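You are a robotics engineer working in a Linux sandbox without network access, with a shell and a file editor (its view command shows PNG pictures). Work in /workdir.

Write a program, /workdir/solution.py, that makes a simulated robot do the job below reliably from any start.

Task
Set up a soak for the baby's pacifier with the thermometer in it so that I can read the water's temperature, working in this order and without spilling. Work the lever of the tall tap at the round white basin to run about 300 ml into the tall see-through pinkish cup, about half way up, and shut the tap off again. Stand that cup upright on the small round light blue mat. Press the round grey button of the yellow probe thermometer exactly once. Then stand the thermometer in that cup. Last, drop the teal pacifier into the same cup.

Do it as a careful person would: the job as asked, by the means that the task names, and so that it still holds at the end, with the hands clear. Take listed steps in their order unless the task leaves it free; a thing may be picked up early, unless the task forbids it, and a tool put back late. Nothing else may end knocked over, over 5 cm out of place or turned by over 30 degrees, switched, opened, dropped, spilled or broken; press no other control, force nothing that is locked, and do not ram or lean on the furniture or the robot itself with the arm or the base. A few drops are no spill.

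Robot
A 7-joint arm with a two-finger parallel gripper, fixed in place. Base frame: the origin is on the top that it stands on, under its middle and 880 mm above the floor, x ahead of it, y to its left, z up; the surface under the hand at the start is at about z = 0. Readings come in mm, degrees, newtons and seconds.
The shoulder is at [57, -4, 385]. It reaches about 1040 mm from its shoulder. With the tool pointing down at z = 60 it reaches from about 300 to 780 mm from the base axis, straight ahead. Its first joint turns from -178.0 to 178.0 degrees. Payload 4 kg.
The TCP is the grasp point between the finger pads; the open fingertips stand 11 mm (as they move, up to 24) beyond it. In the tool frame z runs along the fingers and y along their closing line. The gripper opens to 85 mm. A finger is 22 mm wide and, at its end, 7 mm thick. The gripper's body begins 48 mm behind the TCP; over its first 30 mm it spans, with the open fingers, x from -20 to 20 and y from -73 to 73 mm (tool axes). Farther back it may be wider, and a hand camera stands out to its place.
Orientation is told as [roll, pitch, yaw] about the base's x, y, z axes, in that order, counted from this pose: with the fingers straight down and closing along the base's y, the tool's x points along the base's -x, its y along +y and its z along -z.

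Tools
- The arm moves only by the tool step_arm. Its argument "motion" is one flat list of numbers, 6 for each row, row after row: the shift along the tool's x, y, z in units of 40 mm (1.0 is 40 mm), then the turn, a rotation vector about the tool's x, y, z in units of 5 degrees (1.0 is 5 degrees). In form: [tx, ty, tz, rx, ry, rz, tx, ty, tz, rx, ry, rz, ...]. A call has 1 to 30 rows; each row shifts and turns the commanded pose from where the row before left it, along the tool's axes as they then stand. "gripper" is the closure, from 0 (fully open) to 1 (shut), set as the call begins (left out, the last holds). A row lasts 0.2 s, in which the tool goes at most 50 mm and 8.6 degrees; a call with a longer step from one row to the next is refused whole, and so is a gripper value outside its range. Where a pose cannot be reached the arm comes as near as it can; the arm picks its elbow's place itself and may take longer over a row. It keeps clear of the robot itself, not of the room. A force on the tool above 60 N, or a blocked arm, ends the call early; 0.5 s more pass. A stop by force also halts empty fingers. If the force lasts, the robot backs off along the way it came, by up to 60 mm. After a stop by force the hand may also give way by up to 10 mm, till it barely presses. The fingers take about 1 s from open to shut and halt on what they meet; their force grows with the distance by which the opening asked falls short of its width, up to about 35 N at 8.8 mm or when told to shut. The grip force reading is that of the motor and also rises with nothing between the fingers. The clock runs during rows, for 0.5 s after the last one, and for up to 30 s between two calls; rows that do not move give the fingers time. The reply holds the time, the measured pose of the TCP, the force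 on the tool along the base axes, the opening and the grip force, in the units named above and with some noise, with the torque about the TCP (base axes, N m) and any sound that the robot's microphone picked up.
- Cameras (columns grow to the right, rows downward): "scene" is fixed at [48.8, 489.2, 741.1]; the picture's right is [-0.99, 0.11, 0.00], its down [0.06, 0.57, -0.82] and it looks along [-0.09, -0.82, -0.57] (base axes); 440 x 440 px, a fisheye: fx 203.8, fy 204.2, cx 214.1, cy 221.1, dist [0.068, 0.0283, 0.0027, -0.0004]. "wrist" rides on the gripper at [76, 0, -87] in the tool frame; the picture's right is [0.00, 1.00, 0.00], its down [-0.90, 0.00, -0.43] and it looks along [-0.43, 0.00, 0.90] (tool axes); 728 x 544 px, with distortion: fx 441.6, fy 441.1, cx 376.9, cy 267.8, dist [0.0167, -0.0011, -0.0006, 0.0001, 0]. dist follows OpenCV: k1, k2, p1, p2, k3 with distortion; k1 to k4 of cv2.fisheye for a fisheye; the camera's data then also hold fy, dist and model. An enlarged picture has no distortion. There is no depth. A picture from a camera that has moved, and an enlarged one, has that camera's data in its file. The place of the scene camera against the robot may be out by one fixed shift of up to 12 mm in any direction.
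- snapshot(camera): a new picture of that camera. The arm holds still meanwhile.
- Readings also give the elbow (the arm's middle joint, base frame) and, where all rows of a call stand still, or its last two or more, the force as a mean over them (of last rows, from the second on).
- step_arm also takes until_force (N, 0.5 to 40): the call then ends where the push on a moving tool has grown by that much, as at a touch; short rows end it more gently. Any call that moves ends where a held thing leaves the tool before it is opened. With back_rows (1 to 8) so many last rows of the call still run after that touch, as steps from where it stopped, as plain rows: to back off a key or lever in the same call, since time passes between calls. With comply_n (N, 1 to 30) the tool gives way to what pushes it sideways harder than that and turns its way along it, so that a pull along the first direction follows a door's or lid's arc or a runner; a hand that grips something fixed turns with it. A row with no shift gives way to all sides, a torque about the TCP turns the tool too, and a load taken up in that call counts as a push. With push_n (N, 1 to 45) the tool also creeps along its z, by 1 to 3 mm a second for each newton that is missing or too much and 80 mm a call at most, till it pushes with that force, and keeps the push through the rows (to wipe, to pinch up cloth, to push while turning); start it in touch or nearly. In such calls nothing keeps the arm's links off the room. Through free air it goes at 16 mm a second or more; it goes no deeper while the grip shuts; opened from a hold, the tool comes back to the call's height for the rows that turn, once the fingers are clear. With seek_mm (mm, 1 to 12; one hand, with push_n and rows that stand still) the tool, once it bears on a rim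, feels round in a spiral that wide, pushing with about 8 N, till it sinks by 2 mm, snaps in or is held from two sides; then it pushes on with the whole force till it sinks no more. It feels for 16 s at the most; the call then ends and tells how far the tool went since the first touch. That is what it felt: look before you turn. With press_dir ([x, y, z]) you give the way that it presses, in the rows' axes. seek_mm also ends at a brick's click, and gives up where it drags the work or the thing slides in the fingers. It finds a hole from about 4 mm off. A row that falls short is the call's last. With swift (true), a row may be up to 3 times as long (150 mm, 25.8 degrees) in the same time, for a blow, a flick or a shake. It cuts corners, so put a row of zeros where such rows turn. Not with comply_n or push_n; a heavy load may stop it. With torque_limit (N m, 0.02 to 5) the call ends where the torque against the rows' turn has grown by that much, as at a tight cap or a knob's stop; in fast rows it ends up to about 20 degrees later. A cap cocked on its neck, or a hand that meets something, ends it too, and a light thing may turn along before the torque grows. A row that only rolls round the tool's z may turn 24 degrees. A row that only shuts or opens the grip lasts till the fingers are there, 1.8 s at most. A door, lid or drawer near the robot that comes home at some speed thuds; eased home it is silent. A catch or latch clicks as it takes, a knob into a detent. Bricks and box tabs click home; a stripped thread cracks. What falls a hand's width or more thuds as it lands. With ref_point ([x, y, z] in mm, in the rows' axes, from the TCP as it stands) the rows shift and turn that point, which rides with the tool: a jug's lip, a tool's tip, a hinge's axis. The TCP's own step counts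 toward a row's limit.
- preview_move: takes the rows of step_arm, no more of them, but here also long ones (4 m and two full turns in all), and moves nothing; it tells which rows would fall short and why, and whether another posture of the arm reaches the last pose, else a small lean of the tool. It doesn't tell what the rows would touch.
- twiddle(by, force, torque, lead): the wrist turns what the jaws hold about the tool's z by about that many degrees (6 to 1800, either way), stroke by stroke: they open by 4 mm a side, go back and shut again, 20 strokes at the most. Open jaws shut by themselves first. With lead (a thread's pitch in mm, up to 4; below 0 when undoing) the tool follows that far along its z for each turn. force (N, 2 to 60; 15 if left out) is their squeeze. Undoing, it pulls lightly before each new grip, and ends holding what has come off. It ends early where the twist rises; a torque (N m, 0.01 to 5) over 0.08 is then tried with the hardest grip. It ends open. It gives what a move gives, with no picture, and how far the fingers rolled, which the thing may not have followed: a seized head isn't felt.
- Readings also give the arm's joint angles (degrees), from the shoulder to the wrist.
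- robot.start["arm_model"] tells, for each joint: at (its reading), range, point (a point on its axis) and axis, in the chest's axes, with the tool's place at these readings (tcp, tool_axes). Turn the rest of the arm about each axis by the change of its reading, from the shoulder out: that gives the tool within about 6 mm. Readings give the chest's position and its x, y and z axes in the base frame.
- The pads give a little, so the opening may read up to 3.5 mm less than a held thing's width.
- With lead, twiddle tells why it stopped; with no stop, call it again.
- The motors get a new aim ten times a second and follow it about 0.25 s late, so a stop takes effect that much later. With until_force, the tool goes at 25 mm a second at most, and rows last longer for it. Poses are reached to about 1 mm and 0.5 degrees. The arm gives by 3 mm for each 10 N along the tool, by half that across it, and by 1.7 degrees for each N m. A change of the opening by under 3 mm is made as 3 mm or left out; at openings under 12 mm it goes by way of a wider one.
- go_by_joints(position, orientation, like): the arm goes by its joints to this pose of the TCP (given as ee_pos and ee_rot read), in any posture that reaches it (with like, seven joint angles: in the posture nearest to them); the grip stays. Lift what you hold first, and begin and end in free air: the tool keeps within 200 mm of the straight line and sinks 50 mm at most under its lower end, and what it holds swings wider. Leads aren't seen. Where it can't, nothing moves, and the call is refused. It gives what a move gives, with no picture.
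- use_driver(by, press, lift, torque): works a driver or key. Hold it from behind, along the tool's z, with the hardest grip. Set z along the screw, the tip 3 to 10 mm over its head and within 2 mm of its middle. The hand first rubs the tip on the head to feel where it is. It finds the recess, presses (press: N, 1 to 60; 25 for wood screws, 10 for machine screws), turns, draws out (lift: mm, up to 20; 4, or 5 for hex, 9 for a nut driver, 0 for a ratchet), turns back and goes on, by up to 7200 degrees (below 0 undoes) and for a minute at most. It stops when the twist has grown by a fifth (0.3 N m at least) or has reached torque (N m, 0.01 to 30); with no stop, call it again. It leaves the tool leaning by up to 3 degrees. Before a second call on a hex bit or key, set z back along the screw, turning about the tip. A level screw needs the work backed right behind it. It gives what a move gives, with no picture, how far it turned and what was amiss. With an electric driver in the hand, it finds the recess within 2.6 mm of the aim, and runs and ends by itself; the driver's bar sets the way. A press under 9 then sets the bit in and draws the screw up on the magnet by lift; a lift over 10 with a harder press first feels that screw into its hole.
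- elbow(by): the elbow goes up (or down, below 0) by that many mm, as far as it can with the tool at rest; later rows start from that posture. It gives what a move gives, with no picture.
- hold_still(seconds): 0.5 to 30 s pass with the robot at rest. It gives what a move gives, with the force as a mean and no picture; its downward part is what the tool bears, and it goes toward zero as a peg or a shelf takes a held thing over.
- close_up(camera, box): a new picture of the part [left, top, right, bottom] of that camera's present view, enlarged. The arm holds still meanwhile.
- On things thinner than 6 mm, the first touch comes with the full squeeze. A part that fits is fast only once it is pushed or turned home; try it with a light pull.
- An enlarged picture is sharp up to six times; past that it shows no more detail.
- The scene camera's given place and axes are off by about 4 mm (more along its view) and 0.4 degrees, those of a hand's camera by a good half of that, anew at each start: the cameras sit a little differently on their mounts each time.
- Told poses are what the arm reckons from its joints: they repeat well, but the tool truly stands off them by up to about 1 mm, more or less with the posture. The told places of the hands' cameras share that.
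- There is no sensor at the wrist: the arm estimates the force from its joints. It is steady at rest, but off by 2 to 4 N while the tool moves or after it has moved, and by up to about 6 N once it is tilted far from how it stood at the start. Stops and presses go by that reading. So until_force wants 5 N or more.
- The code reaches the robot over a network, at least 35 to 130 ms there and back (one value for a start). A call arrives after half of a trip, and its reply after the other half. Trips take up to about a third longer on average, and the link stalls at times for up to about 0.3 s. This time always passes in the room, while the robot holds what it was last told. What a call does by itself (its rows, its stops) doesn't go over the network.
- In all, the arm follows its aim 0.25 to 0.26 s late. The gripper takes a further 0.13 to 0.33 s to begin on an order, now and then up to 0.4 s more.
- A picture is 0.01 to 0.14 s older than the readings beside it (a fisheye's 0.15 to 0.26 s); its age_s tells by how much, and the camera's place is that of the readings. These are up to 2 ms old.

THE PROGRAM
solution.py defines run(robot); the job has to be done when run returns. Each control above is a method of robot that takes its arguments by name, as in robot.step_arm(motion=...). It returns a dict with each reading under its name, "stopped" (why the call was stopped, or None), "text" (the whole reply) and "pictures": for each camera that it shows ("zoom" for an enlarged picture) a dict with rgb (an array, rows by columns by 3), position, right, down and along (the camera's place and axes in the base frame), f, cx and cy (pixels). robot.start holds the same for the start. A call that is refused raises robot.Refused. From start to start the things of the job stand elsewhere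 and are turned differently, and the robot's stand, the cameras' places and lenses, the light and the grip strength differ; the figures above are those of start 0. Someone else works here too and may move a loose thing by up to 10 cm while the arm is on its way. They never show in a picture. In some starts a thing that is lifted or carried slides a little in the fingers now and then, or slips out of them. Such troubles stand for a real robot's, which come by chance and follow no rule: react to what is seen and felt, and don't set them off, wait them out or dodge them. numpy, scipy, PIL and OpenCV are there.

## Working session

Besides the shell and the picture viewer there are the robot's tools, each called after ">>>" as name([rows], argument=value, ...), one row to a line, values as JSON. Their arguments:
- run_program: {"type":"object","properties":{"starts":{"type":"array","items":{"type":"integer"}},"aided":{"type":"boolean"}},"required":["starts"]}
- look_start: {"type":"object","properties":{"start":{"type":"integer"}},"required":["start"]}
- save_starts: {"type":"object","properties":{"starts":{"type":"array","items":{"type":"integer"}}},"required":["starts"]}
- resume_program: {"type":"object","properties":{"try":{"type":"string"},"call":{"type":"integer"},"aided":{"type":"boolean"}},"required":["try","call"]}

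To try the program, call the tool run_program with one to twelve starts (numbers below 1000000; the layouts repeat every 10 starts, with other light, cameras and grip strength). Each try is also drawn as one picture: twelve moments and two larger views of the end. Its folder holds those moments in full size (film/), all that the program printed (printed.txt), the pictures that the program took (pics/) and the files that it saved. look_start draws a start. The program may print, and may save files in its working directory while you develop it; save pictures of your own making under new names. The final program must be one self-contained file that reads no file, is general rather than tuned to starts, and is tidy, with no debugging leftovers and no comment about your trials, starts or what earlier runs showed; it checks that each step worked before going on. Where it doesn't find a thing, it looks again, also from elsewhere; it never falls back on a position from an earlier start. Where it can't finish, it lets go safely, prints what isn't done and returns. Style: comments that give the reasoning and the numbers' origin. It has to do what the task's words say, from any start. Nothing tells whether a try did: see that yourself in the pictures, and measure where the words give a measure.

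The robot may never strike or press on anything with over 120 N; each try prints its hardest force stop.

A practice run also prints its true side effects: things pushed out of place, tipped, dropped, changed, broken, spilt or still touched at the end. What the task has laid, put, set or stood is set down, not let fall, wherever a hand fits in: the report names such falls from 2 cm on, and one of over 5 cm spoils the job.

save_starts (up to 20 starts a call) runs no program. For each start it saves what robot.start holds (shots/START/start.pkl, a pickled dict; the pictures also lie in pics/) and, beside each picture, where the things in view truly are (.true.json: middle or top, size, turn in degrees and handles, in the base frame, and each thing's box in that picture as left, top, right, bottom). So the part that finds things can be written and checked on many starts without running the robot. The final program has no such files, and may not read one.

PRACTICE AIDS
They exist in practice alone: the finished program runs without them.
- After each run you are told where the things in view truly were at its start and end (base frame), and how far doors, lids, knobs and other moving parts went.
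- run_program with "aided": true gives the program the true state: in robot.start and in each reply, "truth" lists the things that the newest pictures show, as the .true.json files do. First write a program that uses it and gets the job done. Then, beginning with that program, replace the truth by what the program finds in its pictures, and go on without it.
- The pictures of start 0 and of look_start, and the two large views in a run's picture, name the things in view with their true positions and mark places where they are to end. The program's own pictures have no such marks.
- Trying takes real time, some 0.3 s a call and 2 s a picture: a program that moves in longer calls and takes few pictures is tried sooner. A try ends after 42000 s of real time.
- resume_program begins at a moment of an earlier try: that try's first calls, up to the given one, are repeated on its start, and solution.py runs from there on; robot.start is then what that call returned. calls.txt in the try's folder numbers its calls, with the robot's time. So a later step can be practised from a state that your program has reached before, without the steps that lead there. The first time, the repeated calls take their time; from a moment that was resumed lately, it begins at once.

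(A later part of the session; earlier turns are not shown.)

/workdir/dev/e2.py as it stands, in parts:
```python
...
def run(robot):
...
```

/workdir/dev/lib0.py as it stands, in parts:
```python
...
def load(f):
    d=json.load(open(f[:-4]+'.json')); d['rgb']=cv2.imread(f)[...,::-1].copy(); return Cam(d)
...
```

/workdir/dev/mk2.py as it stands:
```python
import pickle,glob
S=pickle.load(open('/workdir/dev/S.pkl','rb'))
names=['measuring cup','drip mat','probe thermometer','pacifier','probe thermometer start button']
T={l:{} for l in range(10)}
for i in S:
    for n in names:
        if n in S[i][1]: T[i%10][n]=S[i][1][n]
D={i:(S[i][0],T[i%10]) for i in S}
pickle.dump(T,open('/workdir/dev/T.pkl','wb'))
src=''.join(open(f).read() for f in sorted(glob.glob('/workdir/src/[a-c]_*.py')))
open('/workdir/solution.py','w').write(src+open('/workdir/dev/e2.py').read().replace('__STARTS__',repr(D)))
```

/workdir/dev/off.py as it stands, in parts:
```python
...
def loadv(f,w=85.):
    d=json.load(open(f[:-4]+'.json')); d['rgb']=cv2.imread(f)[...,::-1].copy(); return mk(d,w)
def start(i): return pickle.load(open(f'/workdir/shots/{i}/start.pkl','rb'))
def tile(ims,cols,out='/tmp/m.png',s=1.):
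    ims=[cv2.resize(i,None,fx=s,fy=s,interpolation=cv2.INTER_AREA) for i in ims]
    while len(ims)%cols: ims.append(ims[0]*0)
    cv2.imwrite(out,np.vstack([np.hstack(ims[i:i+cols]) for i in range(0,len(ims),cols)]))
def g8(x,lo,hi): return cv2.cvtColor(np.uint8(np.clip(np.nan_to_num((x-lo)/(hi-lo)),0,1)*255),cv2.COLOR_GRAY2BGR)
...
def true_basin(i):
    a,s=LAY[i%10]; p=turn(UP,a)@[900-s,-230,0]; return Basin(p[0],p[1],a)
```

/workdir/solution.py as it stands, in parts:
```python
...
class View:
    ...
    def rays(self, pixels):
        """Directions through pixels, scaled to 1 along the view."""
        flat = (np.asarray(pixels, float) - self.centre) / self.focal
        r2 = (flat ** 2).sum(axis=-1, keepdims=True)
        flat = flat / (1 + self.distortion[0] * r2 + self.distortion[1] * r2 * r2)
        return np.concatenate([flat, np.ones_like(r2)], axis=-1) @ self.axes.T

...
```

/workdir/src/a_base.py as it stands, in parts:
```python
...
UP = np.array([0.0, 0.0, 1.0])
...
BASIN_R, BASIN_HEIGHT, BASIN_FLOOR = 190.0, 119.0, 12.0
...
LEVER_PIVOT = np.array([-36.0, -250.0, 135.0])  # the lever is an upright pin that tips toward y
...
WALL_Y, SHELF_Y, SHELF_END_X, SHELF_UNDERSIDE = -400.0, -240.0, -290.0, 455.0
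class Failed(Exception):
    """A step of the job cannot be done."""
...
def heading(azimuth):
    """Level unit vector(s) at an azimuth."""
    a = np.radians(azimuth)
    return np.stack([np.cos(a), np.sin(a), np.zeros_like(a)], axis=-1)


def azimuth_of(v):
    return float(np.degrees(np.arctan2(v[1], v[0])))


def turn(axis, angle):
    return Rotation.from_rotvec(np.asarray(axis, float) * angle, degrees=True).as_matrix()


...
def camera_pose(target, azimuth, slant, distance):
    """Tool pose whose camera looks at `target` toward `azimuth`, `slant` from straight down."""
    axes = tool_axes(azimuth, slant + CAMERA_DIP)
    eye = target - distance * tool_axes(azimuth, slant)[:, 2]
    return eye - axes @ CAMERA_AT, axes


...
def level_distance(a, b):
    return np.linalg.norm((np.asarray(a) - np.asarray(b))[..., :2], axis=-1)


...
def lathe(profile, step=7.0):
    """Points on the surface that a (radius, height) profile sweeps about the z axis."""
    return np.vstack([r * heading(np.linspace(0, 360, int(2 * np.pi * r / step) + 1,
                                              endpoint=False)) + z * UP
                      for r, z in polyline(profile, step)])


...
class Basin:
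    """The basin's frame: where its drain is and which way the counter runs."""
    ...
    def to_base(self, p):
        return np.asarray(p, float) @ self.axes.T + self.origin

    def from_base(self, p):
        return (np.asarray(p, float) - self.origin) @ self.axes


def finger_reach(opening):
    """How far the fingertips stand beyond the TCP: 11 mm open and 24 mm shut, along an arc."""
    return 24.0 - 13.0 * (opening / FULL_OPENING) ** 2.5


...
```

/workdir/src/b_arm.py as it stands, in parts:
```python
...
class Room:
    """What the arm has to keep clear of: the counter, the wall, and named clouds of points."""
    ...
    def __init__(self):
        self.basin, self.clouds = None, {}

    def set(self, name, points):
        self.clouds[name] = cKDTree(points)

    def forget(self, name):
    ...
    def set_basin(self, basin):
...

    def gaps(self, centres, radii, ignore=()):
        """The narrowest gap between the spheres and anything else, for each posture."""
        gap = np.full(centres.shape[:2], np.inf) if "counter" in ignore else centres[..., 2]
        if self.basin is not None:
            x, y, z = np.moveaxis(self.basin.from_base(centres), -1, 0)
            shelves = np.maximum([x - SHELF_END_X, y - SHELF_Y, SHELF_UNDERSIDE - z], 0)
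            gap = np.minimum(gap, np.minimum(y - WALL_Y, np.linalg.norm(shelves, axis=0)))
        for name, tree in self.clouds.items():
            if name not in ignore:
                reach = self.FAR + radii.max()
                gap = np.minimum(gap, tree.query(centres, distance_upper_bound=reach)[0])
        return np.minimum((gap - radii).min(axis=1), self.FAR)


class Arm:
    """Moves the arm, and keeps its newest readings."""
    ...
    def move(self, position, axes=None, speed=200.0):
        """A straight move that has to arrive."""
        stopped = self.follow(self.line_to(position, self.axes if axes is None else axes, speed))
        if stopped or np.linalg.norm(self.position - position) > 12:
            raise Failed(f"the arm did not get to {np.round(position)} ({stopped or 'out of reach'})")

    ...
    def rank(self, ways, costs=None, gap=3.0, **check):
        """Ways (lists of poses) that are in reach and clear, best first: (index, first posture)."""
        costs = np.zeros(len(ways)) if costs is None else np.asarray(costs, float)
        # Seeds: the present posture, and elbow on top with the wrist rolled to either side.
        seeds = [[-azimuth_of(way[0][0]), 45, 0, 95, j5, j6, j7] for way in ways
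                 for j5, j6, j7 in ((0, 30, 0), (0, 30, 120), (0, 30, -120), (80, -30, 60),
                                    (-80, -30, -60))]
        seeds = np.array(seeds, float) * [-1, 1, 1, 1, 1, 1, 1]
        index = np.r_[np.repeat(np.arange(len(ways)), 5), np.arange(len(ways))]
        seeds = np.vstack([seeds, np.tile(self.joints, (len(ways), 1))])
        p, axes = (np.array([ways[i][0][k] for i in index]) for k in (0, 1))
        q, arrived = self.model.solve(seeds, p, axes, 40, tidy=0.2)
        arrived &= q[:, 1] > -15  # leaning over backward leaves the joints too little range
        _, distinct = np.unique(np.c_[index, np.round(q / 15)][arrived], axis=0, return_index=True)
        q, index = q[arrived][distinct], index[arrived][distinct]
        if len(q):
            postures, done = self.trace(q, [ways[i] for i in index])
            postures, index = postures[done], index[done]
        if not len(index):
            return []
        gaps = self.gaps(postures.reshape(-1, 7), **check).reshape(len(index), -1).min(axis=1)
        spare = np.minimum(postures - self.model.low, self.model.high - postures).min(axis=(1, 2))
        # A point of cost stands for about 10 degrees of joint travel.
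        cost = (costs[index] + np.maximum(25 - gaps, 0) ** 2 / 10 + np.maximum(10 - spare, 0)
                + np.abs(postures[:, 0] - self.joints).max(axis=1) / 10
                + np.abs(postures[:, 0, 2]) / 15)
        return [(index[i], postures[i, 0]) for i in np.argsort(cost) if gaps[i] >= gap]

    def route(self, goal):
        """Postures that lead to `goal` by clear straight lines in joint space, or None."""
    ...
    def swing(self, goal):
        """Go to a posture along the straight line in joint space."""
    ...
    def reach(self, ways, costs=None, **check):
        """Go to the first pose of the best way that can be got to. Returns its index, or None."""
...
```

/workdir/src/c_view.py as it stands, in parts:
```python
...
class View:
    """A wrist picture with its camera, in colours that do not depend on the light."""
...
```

View /tmp/m.png

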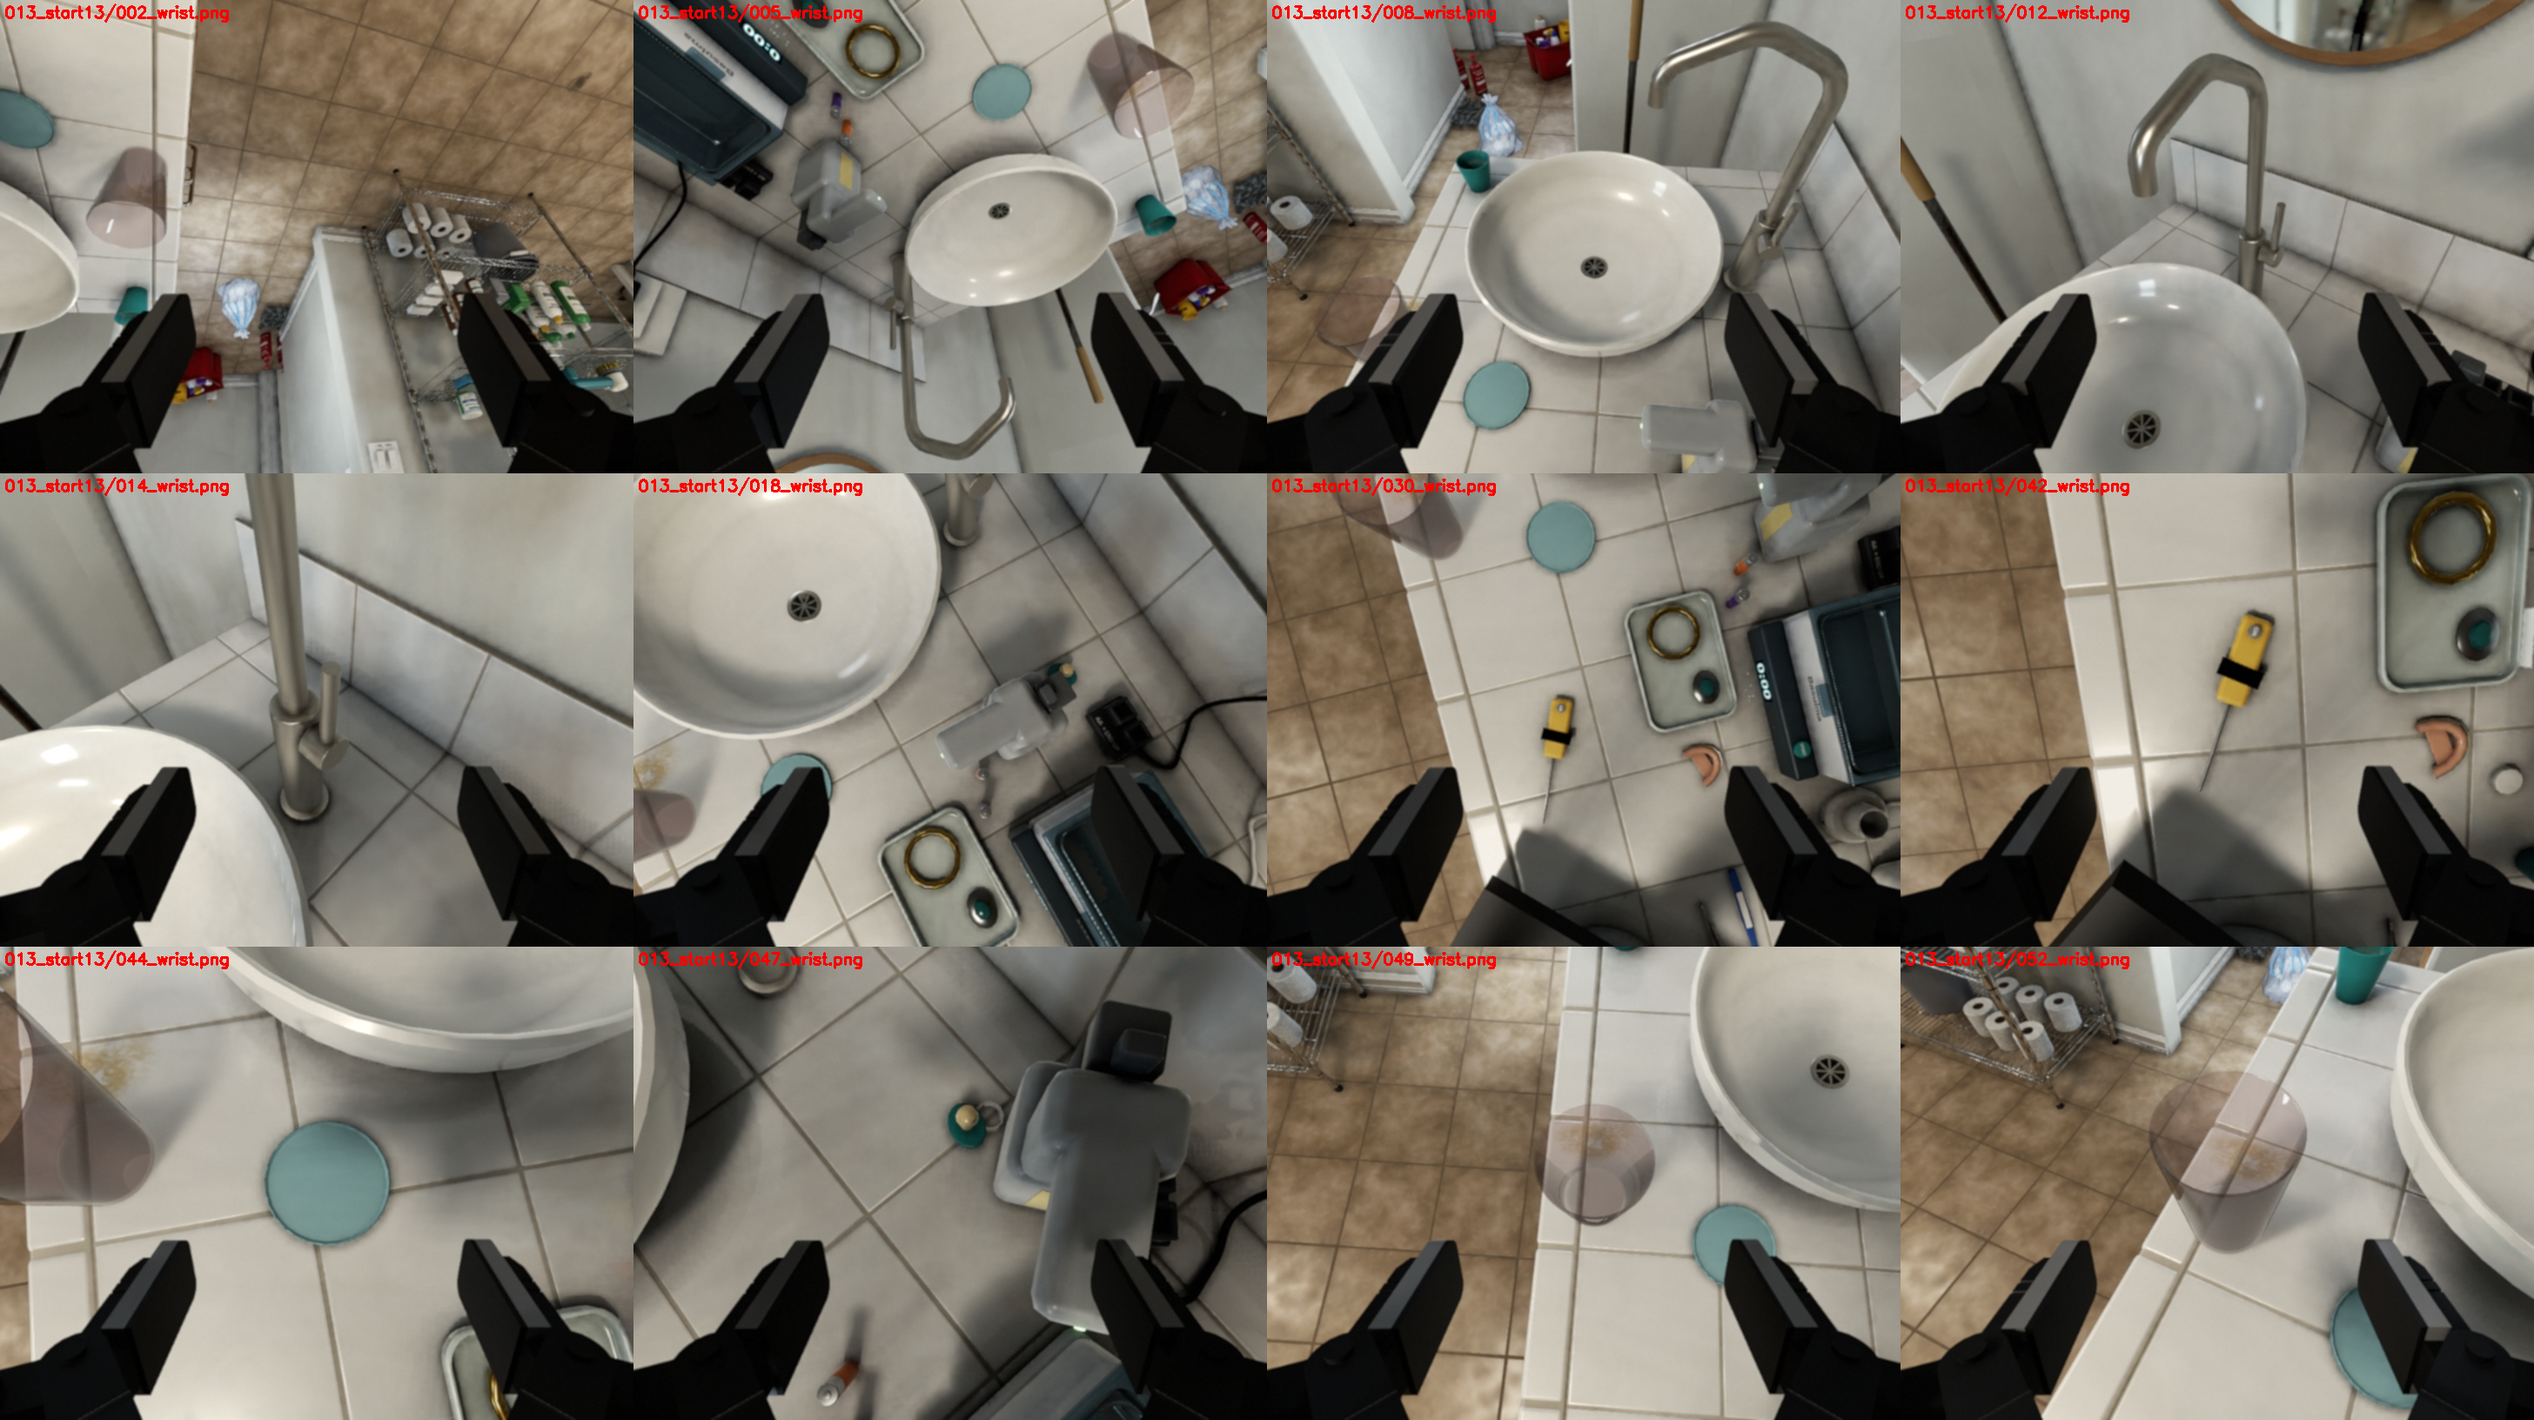

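```bash
cd /workdir; cat >> dev/off.py <<'E'
class FR:
    Refused=RuntimeError
    def __init__(s,i): s.start=start(i)
class A0: pass
def data(run):
    i,pics=pickle.load(open(glob.glob(f'/workdir/runs/{run}/data.pkl')[0],'rb')); out={}
    for tag,d,p,ax,w,truth in pics:
        d['rgb']=cv2.imdecode(d['rgb'],1); a=A0(); a.position,a.axes,a.opening=p,ax,w
        v=View(d,a); v.rgb=d['rgb']; v.truth={t['name']:t for t in truth or []}; out.setdefault(tag,[]).append(v)
    return i,out
def bgr(v): return v.rgb[...,::-1].copy()
E
cat > dev/t5.py <<'E'
exec(open('/workdir/dev/off.py').read())
import cProfile
room=Room(); a=Arm(FR(13),room); b=true_basin(13); room.set_basin(b)
target=b.origin+100*UP
opts=list(itertools.product((0,-20,20,-45,45),(0,12,-12,25),(0,70)))
ways=[[camera_pose(target,azimuth_of(target)+x,40+s,600+d)] for x,s,d in opts]
cProfile.run('r=a.rank(ways,gap=25); a.route(r[0][1])',sort='tottime')
E
python3 dev/t5.py | head -22; python3 -c "import scipy,numpy,cv2;print(scipy.__version__,numpy.__version__,cv2.__version__)"
```

```text
         16124 function calls in 0.269 seconds

   Ordered by: internal time

   ncalls  tottime  percall  cumtime  percall filename:lineno(function)
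       51    0.086    0.002    0.110    0.002 b_arm.py:18(forward)
        2    0.065    0.033    0.233    0.116 b_arm.py:30(solve)
       45    0.028    0.001    0.030    0.001 _linalg.py:557(inv)
        3    0.016    0.005    0.018    0.006 b_arm.py:87(gaps)
      357    0.011    0.000    0.013    0.000 numeric.py:910(outer)
       48    0.006    0.000    0.007    0.000 _linalg.py:2380(det)
      103    0.005    0.000    0.006    0.000 shape_base.py:380(stack)
       48    0.005    0.000    0.009    0.000 numeric.py:2373(isclose)
      287    0.005    0.000    0.005    0.000 {method 'reduce' of 'numpy.ufunc' objects}
       45    0.004    0.000    0.010    0.000 numeric.py:1556(cross)
        3    0.002    0.001    0.010    0.003 b_arm.py:52(spheres)
      280    0.002    0.000    0.003    0.000 numeric.py:1420(normalize_axis_tuple)
      144    0.002    0.000    0.002    0.000 _twodim_base_impl.py:176(eye)
      140    0.002    0.000    0.005    0.000 numeric.py:1482(moveaxis)
      714    0.001    0.000    0.001    0.000 {method 'ravel' of 'numpy.ndarray' objects}
       52    0.001    0.000    0.003    0.000 _shape_base_impl.py:1211(tile)
        3    0.001    0.000    0.001    0.000 a_base.py:123(from_base)
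1.16.1 2.3.5 4.12.0
```

```bash
cd /workdir; cat > src/c_view.py <<'E'

# ---------------------------------------------------------------- pictures

class View:
    """A wrist picture without distortion, in colours that do not depend on the light.

    Its three images are NaN where the fingers hide the view.
    """

    def __init__(self, picture, arm):
        self.eye = np.array(picture["position"], float)
        self.axes = np.column_stack([picture["right"], picture["down"], picture["along"]])
        self.lens = np.array([[picture["f"], 0, picture["cx"]],
                              [0, picture.get("fy", picture["f"]), picture["cy"]], [0, 0, 1]])
        self.size = picture["rgb"].shape[1::-1]
        maps = cv2.initUndistortRectifyMap(self.lens, np.array(picture.get("dist", np.zeros(5))),
                                           None, self.lens, self.size, cv2.CV_32FC1)
        rgb = cv2.remap(cv2.GaussianBlur(np.float32(picture["rgb"]), (0, 0), 0.6), *maps,
                        cv2.INTER_LINEAR, borderValue=(np.nan,) * 3)
        rgb[self.hand_mask(arm)] = np.nan
        # Logarithms turn shade into an offset. The brighter, colourless part of any picture here
        # is white tile or basin, which gives the colour of the light.
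        log = np.log(rgb + 12)
        seen = log[::3, ::3].reshape(-1, 3)
        seen = seen[(seen.max(axis=1) < np.log(262)) & (np.ptp(seen, axis=1) < 0.3)]
        bright = seen[seen.mean(axis=1) >= np.median(seen.mean(axis=1))]
        red, green, blue = np.moveaxis(log - np.median(bright, axis=0), -1, 0)
        self.light = (red + green + blue) / 3
        self.red = red - green    # above 0 toward red, below 0 toward teal
        self.blue = blue - green  # above 0 toward blue, below 0 toward yellow

    def hand_mask(self, arm):
        """Where the fingers are: their outline in the tool frame, 3 mm too wide for mounting play."""
        mask = np.zeros(self.size[::-1], np.uint8)
        tip, half = finger_reach(arm.opening), arm.opening / 2
        for side in (-1, 1):
            pad = itertools.product((-14, 14), (half - 3, half + 11), (tip + 3, tip - 42))
            link = [(x, half + y, tip - back) for x in (-14, 17)
                    for y, back in ((11, 16), (20, 30), (-3, 42), (24, 50))]
            knuckle = [(x, y, z) for x in (-22, 22) for y, z in
                       ((half - 1, tip - 42), (half + 24, tip - 42), (16, -55), (75, -55))]
            for part in (list(pad), link, knuckle):
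                corners = arm.position + (np.array(part) * [1, side, 1]) @ arm.axes.T
                cv2.fillConvexPoly(mask, cv2.convexHull(np.int32(self.project(corners))), 1)
        return mask > 0

    def project(self, points):
        local = (points - self.eye) @ self.axes @ self.lens.T
        return np.clip(local[..., :2] / np.maximum(local[..., 2:], 1.0), -5000, 5000)

    def rays(self, pixels):
        """Directions through pixels, scaled to 1 along the view."""
        pixels = np.concatenate([pixels, np.ones_like(pixels)[..., :1]], axis=-1)
        return pixels @ (self.axes @ np.linalg.inv(self.lens)).T

    def on_plane(self, pixels, z):
        rays = self.rays(pixels)
        return self.eye + rays * (z - self.eye[2]) / np.minimum(rays[..., 2:], -1e-3)

    def sample(self, image, points):
        """Values of one of this view's images where it shows these points; NaN where it does not."""
        pixels = self.project(points).reshape(-1, 2)
        padded = np.zeros((-(-len(pixels) // 1024) * 1024, 2), np.float32)  # remap wants short rows
        padded[:len(pixels)] = pixels
        values = cv2.remap(image, padded.reshape(-1, 1024, 2), None, cv2.INTER_LINEAR,
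                           borderValue=np.nan)
        return values.ravel()[:len(pixels)].reshape(points.shape[:-1])


def blur(image, sigma):
    """A Gaussian mean that leaves NaNs out."""
    known = np.isfinite(image)
    weight = cv2.GaussianBlur(np.float32(known), (0, 0), sigma)
    return cv2.GaussianBlur(np.where(known, image, 0), (0, 0), sigma) / np.maximum(weight, 1e-3)


def edge_points(views):
    """Points in space on the edges that five pictures show: one, and two pairs on either side of it.

    Level planes are swept from the floor up; an edge lies on the plane on which the pictures agree.
    Of each pair the better match counts, as an edge may be hidden from one side.
    """
    first = views[0]
    details = [np.float32(v.light - blur(v.light, 3)) for v in views]  # without the moving shadows
    detail = np.nan_to_num(details[0])
    slope = np.hypot(*np.gradient(cv2.GaussianBlur(first.light, (0, 0), 1.0)))
    rows, columns = np.nonzero(slope[::2, ::2] > 0.012)
    rows, columns = 2 * rows, 2 * columns
    # Even steps in 1/distance are even steps in the picture: about half a pixel each.
    heights = first.eye[2] - 1 / np.linspace(1 / 1500, 1 / max(first.eye[2] - 270, 170), 160)
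    costs = np.empty((len(heights), len(rows)), np.float32)
    to_rays = first.axes @ np.linalg.inv(first.lens)
    for k, z in enumerate(heights):
        mismatch = []
        for view, other in zip(views[1:], details[1:]):
            plane = np.eye(3) + np.outer(first.eye - view.eye, UP) / (z - first.eye[2])
            warped = cv2.warpPerspective(other, view.lens @ view.axes.T @ plane @ to_rays, first.size,
                                         flags=cv2.INTER_LINEAR | cv2.WARP_INVERSE_MAP, borderValue=np.nan)
            hidden = np.isnan(warped)
            warped[hidden] = -detail[hidden]
            unlike = cv2.blur((warped - detail) ** 2, (7, 7))[rows, columns]
            mismatch.append(unlike / (cv2.blur(warped ** 2 + detail ** 2, (7, 7))[rows, columns] + 1e-5))
        costs[k] = np.minimum(*mismatch[:2]) + np.minimum(*mismatch[2:])
    best, lowest = costs.argmin(axis=0), costs.min(axis=0)
    rival = np.where(np.abs(np.arange(len(heights))[:, None] - best) > 6, costs, 4).min(axis=0)
    sure = (lowest < 0.3) & (rival > 1.5 * lowest + 0.12)
    points = first.on_plane(np.c_[columns, rows][sure], heights[best[sure], None])
    # A false match stands alone, a true one among its neighbours along the edge.
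    company = cKDTree(points).query_ball_point(points, 9.0, return_length=True)
    return points[(points[:, 2] > 12) & (company >= 8)]
E
cat > dev/t6.py <<'E'
exec(open('/workdir/dev/off.py').read())
i,D=data('013_start13'); b=true_basin(i)
ims=[]
for tag in ('scanB','scanA'):
    t=time.time(); P=edge_points(D[tag]); print(time.time()-t,len(P))
    v=D[tag][0]; im=g8(v.light,-1.5,.3); im[np.isnan(v.light)]=bgr(v)[np.isnan(v.light)]//2+np.uint8([0,0,60])
    cm=cv2.applyColorMap(np.uint8(np.clip(P[:,2],0,255))[:,None],cv2.COLORMAP_JET)[:,0]
    for uv,c in zip(v.project(P),cm): cv2.circle(im,tuple(np.int32(uv)),1,c.tolist(),-1)
    top=np.zeros((544,728,3),np.uint8)+30; Q=b.from_base(P)
    for k in np.argsort(P[:,2]): cv2.circle(top,(int((100-Q[k,0])/1.4),int((Q[k,1]+420)/1.4)),1,cm[k].tolist(),-1)
    ims+=[im,top]
tile(ims,2)
E
python3 dev/t6.py
```

```text
9.819095611572266 5961
8.207817792892456 4220
```

View /tmp/m.png

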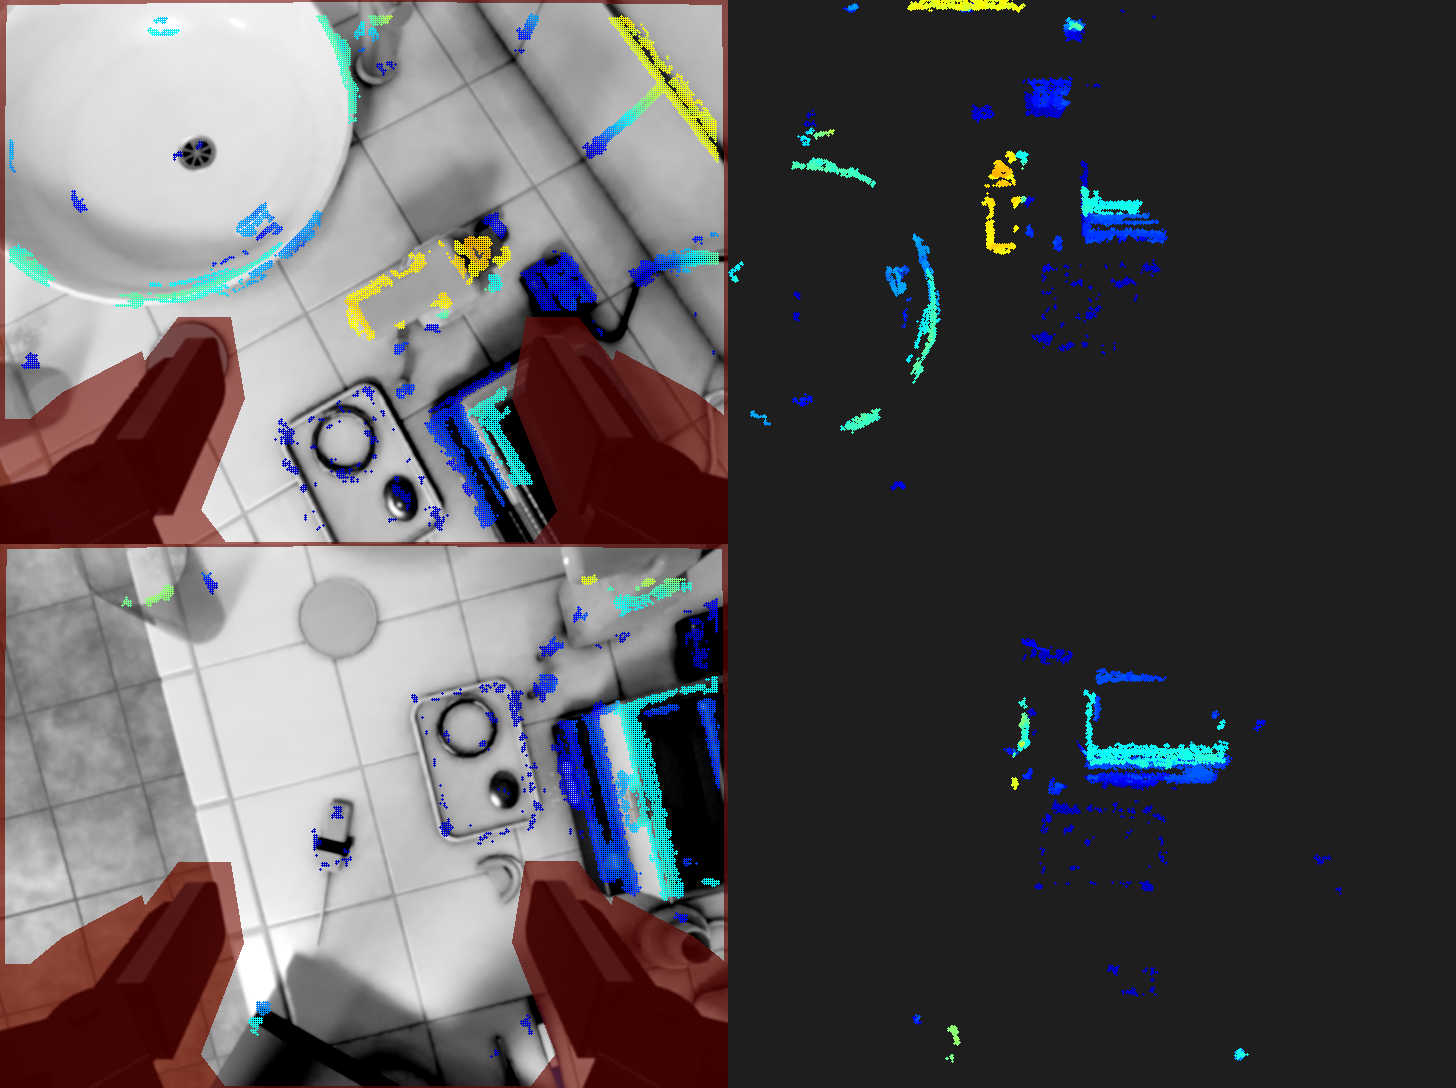

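```bash
cd /workdir; python3 - <<'E'
import re
s=open('src/c_view.py').read()
a=s.index('            pad = itertools'); b=s.index('            for part in')
s=s[:a]+'''            pad = itertools.product((-12, 12), (half - 2, half + 9), (tip, tip - 42))
            link = [(x, half + y, tip - back) for x in (-12, 9)
                    for y, back in ((9, 14), (15, 32), (-2, 42), (18, 50))]
            knuckle = [(x, y, z) for x in (-20, 19) for y, z in
                       ((half - 1, tip - 44), (half + 16, tip - 46), (14, -58), (70, -62))]
'''+s[b:]
s=s.replace("3 mm too wide for mounting play","2 mm too wide for mounting play")
open('src/c_view.py','w').write(s)
E
grep -n "grip\|TRUE" runs/012_start0/printed.txt | head -20; cat > dev/t7.py <<'E'
exec(open('/workdir/dev/off.py').read())
ims=[]
fs=sorted(glob.glob('runs/012_start0/pics/*wrist.png')); print(fs)
L=[('shots/2/pics/000_wrist.png',85),('shots/5/pics/000_wrist.png',85),('shots/9/pics/000_wrist.png',85)]
L=[(glob.glob(os.path.dirname(f)+'/*wrist.png')[0],w) for f,w in L]
L+=[(fs[-16],52),(fs[-14],28),(fs[-6],12)]
for f,w in L:
    v=loadv(f,w); im=np.uint8(255*(bgr(v)/255.)**.6); c,_=cv2.findContours(np.uint8(np.isnan(v.light)),cv2.RETR_LIST,cv2.CHAIN_APPROX_NONE); cv2.drawContours(im,c,-1,(0,0,255),1); ims.append(im)
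tile(ims,3,s=.8)
E
python3 dev/t7.py
```

```text
2:   TRUE {'name': 'probe thermometer start button', 'centre': [333.0, -19.0, 16.0], 'handles': [[333.0, -19.0, 18.0]], 'now': -0.0}
3:   TRUE {'name': 'probe thermometer', 'centre': [274.0, -62.0, 7.0], 'yaw': -143.0, 'tilt': 0, 'foot_top_z': [0.0, 14.0]}
5:   TRUE {'name': 'probe thermometer start button', 'centre': [333.0, -19.0, 16.0], 'handles': [[333.0, -19.0, 18.0]], 'now': -0.0}
6:   TRUE {'name': 'probe thermometer', 'centre': [274.0, -62.0, 7.0], 'yaw': -143.0, 'tilt': 0, 'foot_top_z': [0.0, 14.0]}
7:grip 0 -> 28.1 34.9 [0.8, 1.0, 2.6] [-0.17, -0.01, 0.06] 113.7
8:   TRUE {'name': 'probe thermometer start button', 'centre': [332.0, -18.0, 16.0], 'handles': [[332.0, -18.0, 18.0]], 'now': -0.0}
9:   TRUE {'name': 'probe thermometer', 'centre': [274.0, -62.0, 7.0], 'yaw': -143.0, 'tilt': 0, 'foot_top_z': [0.0, 14.0]}
12:   TRUE {'name': 'probe thermometer start button', 'centre': [332.0, -18.0, 216.0], 'handles': [[332.0, -18.0, 218.0]], 'now': -0.0}
13:   TRUE {'name': 'probe thermometer', 'centre': [274.0, -62.0, 207.0], 'yaw': -143.0, 'tilt': 0, 'foot_top_z': [199.0, 214.0]}
15:   TRUE {'name': 'probe thermometer start button', 'centre': [635.0, -42.0, 327.0], 'handles': [[634.0, -41.0, 328.0]], 'now': -0.0}
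16:   TRUE {'name': 'probe thermometer', 'centre': [636.0, -43.0, 254.0], 'yaw': 141.0, 'tilt': 83, 'foot_top_z': [169.0, 339.0]}
18:   TRUE {'name': 'measuring cup', 'centre': [627.0, -34.0, 72.0], 'yaw': -89.0, 'tilt': 0, 'foot_top_z': [4.0, 139.0]}
19:   TRUE {'name': 'probe thermometer start button', 'centre': [634.0, -42.0, 193.0], 'handles': [[633.0, -40.0, 193.0]], 'now': -0.0}
20:   TRUE {'name': 'probe thermometer', 'centre': [634.0, -41.0, 119.0], 'yaw': 140.0, 'tilt': 83, 'foot_top_z': [34.0, 204.0]}
22:   TRUE {'name': 'measuring cup', 'centre': [627.0, -34.0, 72.0], 'yaw': -89.0, 'tilt': 0, 'foot_top_z': [4.0, 139.0]}
23:   TRUE {'name': 'probe thermometer start button', 'centre': [652.0, -57.0, 170.0], 'handles': [[650.0, -56.0, 170.0]], 'now': -0.0}
24:   TRUE {'name': 'probe thermometer', 'centre': [644.0, -51.0, 97.0], 'yaw': 141.0, 'tilt': 75, 'foot_top_z': [13.0, 181.0]}
25:grip 50 -> 50.0 0.0 [0.9, 0.9, 1.6] [0.05, 0.04, -0.11] 130.7
26:   TRUE {'name': 'measuring cup', 'centre': [627.0, -34.0, 72.0], 'yaw': -89.0, 'tilt': 0, 'foot_top_z': [4.0, 139.0]}
27:   TRUE {'name': 'probe thermometer start button', 'centre': [652.0, -55.0, 164.0], 'handles': [[651.0, -54.0, 164.0]], 'now': -0.0}
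['runs/012_start0/pics/104_wrist.png', 'runs/012_start0/pics/107_wrist.png', 'runs/012_start0/pics/109_wrist.png', 'runs/012_start0/pics/111_wrist.png', 'runs/012_start0/pics/114_wrist.png', 'runs/012_start0/pics/116_wrist.png', 'runs/012_start0/pics/118_wrist.png', 'runs/012_start0/pics/121_wrist.png', 'runs/012_start0/pics/123_wrist.png', 'runs/012_start0/pics/125_wrist.png', 'runs/012_start0/pics/128_wrist.png', 'runs/012_start0/pics/130_wrist.png', 'runs/012_start0/pics/132_wrist.png', 'runs/012_start0/pics/134_wrist.png', 'runs/012_start0/pics/137_wrist.png', 'runs/012_start0/pics/139_wrist.png', 'runs/012_start0/pics/141_wrist.png', 'runs/012_start0/pics/144_wrist.png', 'runs/012_start0/pics/146_wrist.png', 'runs/012_start0/pics/148_wrist.png', 'runs/012_start0/pics/151_wrist.png', 'runs/012_start0/pics/152_wrist.png']
```

View /tmp/m.png

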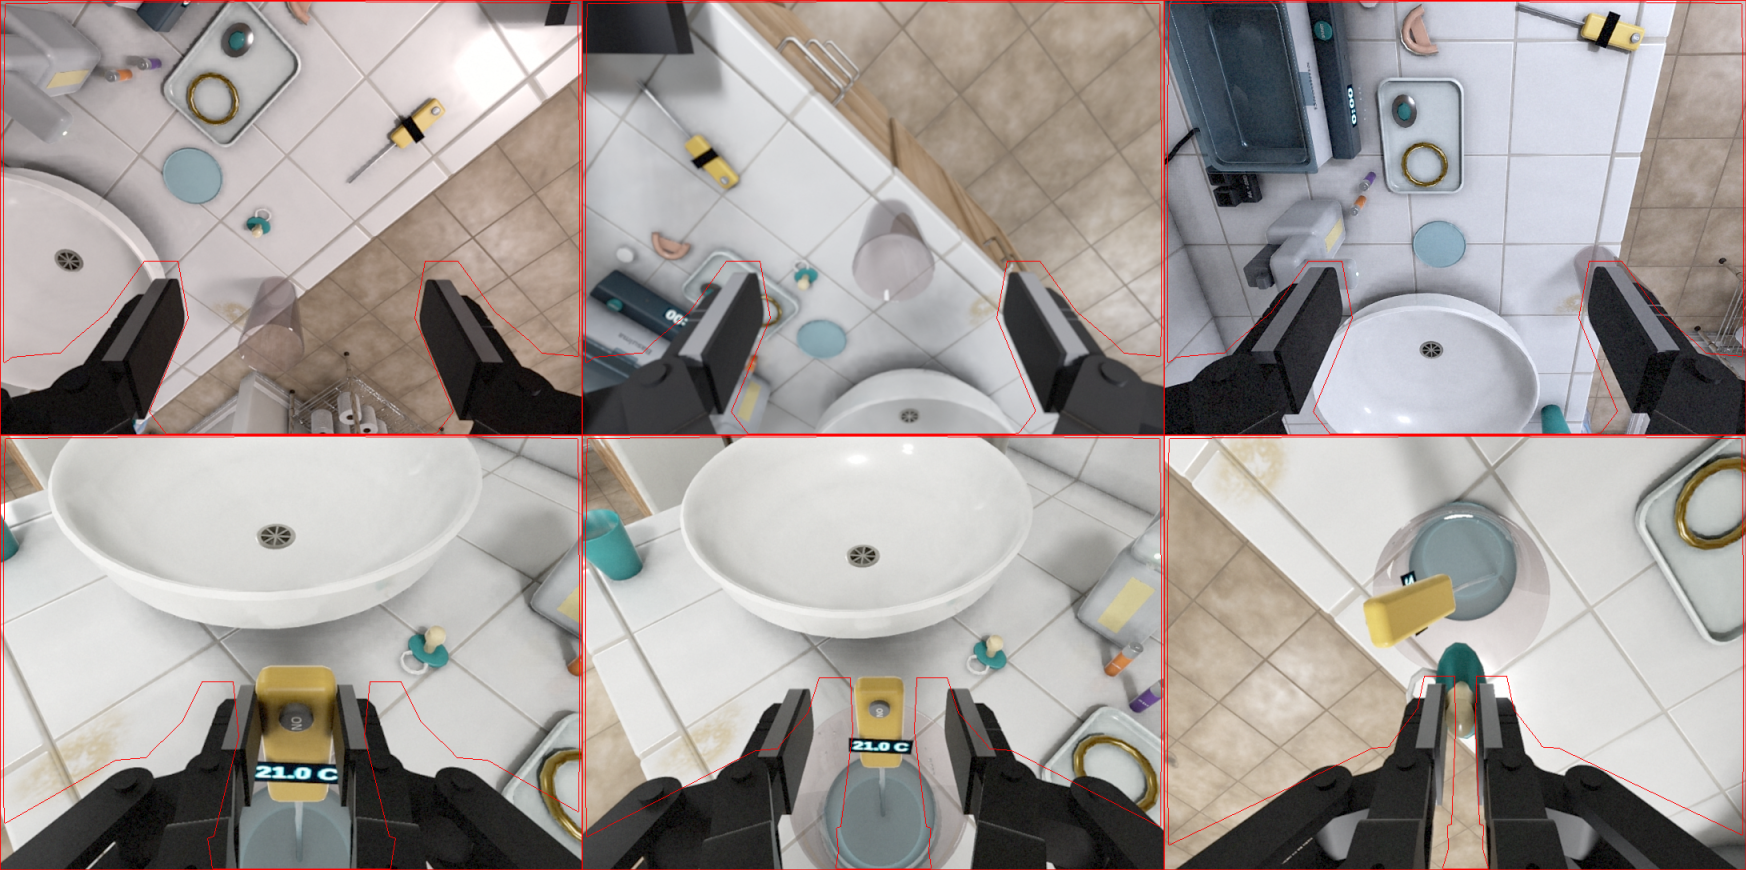

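```bash
cd /workdir; python3 - <<'E'
s=open('src/b_arm.py').read()
s=s.replace('''        self.basin, self.clouds = None, {}

''','''        self.basin, self.clouds = None, {}
        self.edges = np.zeros((0, 3))  # what stereo has shown of the things on the counter
        self.floor = 260.0             # till then, the hand stays above any bottle or toothbrush

''')
s=s.replace('''    def gaps(self, centres, radii, ignore=()):
        """The narrowest gap between the spheres and anything else, for each posture."""
        gap = np.full(centres.shape[:2], np.inf) if "counter" in ignore else centres[..., 2]
''','''    def add_edges(self, points):
        """Take in edge points, without those of the basin, tap and wall, whose shape is known."""
        local = self.basin.from_base(points)
        new = ((level_distance(local, [0, 0, 0]) > BASIN_R + 12) & (local[:, 1] > WALL_Y + 20)
               & (level_distance(local, LEVER_PIVOT + [25, 0, 0]) > 50))
        self.keep_edges(np.vstack([self.edges, points[new]]))

    def clear_edges(self, middle, radius):
        """Drop the edges of one of the job's things, which is kept track of by its name."""
        self.keep_edges(self.edges[level_distance(self.edges, middle) > radius])

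    def keep_edges(self, points):
        """Keep the highest edge in each 5 mm square, and count all under it as solid."""
        points = points[np.argsort(-points[:, 2])]
        self.edges = points[np.unique(np.round(points[:, :2] / 5), axis=0, return_index=True)[1]]
        solid = np.vstack([self.edges - depth * UP for depth in range(0, 280, 8)])
        self.set("clutter", solid[solid[:, 2] > 0])

    def gaps(self, centres, radii, ignore=()):
        """The narrowest gap between the spheres and anything else, for each posture."""
        gap = centres[..., 2] - (-np.inf if "counter" in ignore else self.floor)
''')
s=s.replace('''        seeds = [[-azimuth_of(way[0][0]), 45, 0, 95, j5, j6, j7] for way in ways
                 for j5, j6, j7 in ((0, 30, 0), (0, 30, 120), (0, 30, -120), (80, -30, 60),
                                    (-80, -30, -60))]
        seeds = np.array(seeds, float) * [-1, 1, 1, 1, 1, 1, 1]
''','''        seeds = [[azimuth_of(way[0][0]), 45, 0, 95, j5, j6, j7] for way in ways
                 for j5, j6, j7 in ((0, 30, 0), (0, 30, 120), (0, 30, -120), (80, -30, 60),
                                    (-80, -30, -60))]
''')
s=s.replace("arrived &= q[:, 1] > -15  # leaning over backward leaves the joints too little range","arrived &= q[:, 1] > -3  # leaning backward, the elbow would come near the camera's pole")
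s+='''
    def aim(self, target, distance, slant=10.0, azimuth=None, offsets=((0, 0, 0),)):
        """Point the camera at `target`, about as asked. Returns the poses for the offsets."""
        azimuth = azimuth_of(target) if azimuth is None else azimuth
        changes = list(itertools.product((0, -20, 20, -45, 45), (0, 12, -12, 25), (0, 60, 130)))
        poses = [camera_pose(target, azimuth + a, slant + s, distance + d) for a, s, d in changes]
        ways = [[(p + offset, axes) for offset in offsets] for p, axes in poses]
        chosen = self.reach(ways, [abs(a) / 4 + abs(s) / 1.5 + d / 6 for a, s, d in changes], gap=20)
        if chosen is None:
            raise Failed(f"the camera cannot be brought to look at {np.round(target)}")
        return ways[chosen]

    def look_at(self, target, distance, slant=10.0, azimuth=None):
        self.aim(target, distance, slant, azimuth)
        return self.look()

    def scan(self, target, distance):
        """Five pictures of a part of the counter, from which the room learns what stands there."""
        offsets = [np.zeros(3)] + [45 * heading(a) for a in (0, 90, 180, 270)]
        views = []
        for position, axes in self.aim(target, distance, offsets=offsets):
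            self.move(position, axes)
            views.append(self.look())
        self.room.add_edges(edge_points([views[i] for i in (0, 1, 3, 2, 4)]))
        return views
'''
open('src/b_arm.py','w').write(s)
E
sed -i "s/t=time.time(); P=edge_points(D\[tag\])/t=time.time(); P=edge_points([D[tag][k] for k in (0,1,3,2,4)])/" dev/t6.py; python3 dev/t6.py
cat > dev/e2.py <<'E'

import pickle, json, time
LAY={0:(0,0),1:(0,100),2:(-45,0),3:(45,50),4:(0,0),5:(45,0),6:(0,100),7:(45,0),8:(0,100),9:(0,0)}
STARTS=__STARTS__
def run(robot):
    room=Room(); arm=Arm(robot,room)
    i=min(STARTS,key=lambda k:np.linalg.norm(np.array(STARTS[k][0])-arm.position)); T={k:np.array(v) for k,v in STARTS[i][1].items()}
    a,s=LAY[i%10]; p=turn(UP,a)@[900-s,-230,0]; basin=Basin(p[0],p[1],a)
    tag=['']; pics=[]
    def look():
        r=robot.snapshot(camera='wrist'); print('PIC',tag[0],arm.reply['time_s'],arm.joints.round().tolist())
        d=dict(r['pictures']['wrist']); d['rgb']=cv2.imencode('.png',d['rgb'])[1]
        pics.append((tag[0],d,arm.position,arm.axes,arm.opening,r.get('truth')))
        return View(r['pictures']['wrist'],arm)
    arm.look=look
    try:
        az=azimuth_of(arm.position-arm.model.points[1])
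        side=np.sign(arm.joints[6])
        azb=azimuth_of(basin.origin)
        tag[0]='survey'
        for d in (0,50*np.sign(azb-az)):
            arm.swing(np.array([az+d,-3,0,85,0,83,160*side])); look()
            if abs(azb-az)<22: break
        room.set_basin(basin)
        tag[0]='basin'; arm.look_at(basin.origin+150*UP,600,35)
        tag[0]='scanB'; arm.scan(basin.to_base([-270,-120,0]),520)
        if i%10==0:
            tag[0]='shelf'; arm.look_at(basin.to_base([-320,-280,480]),450,70,a-50);arm.look_at(basin.to_base([-320,-280,480]),450,70,a-85)
        tag[0]='scanA'; arm.scan(basin.to_base([-400,150,0]),560)
        room.floor=0
        room.set('cup',T['measuring cup']*[1,1,0]+lathe([(36,0),(50,135)]))
        tag[0]='thermo'; arm.look_at(T['probe thermometer'],280,0)
        tag[0]='mat'; arm.look_at(T['drip mat'],280)
        tag[0]='paci'; arm.look_at(T['pacifier'],300)
        tag[0]='cup'; arm.look_at(T['measuring cup'],380,15)
        tag[0]='tap'; arm.look_at(basin.to_base([0,-160,220]),420,50,a-50)
        tag[0]='lever'; arm.look_at(basin.to_base(LEVER_PIVOT+50*UP),240,40,a-25)
    finally:
        pickle.dump((i,pics),open('data.pkl','wb'))
E
python3 dev/mk2.py
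```

```text
5.631620168685913 7165
6.476104974746704 5825
```

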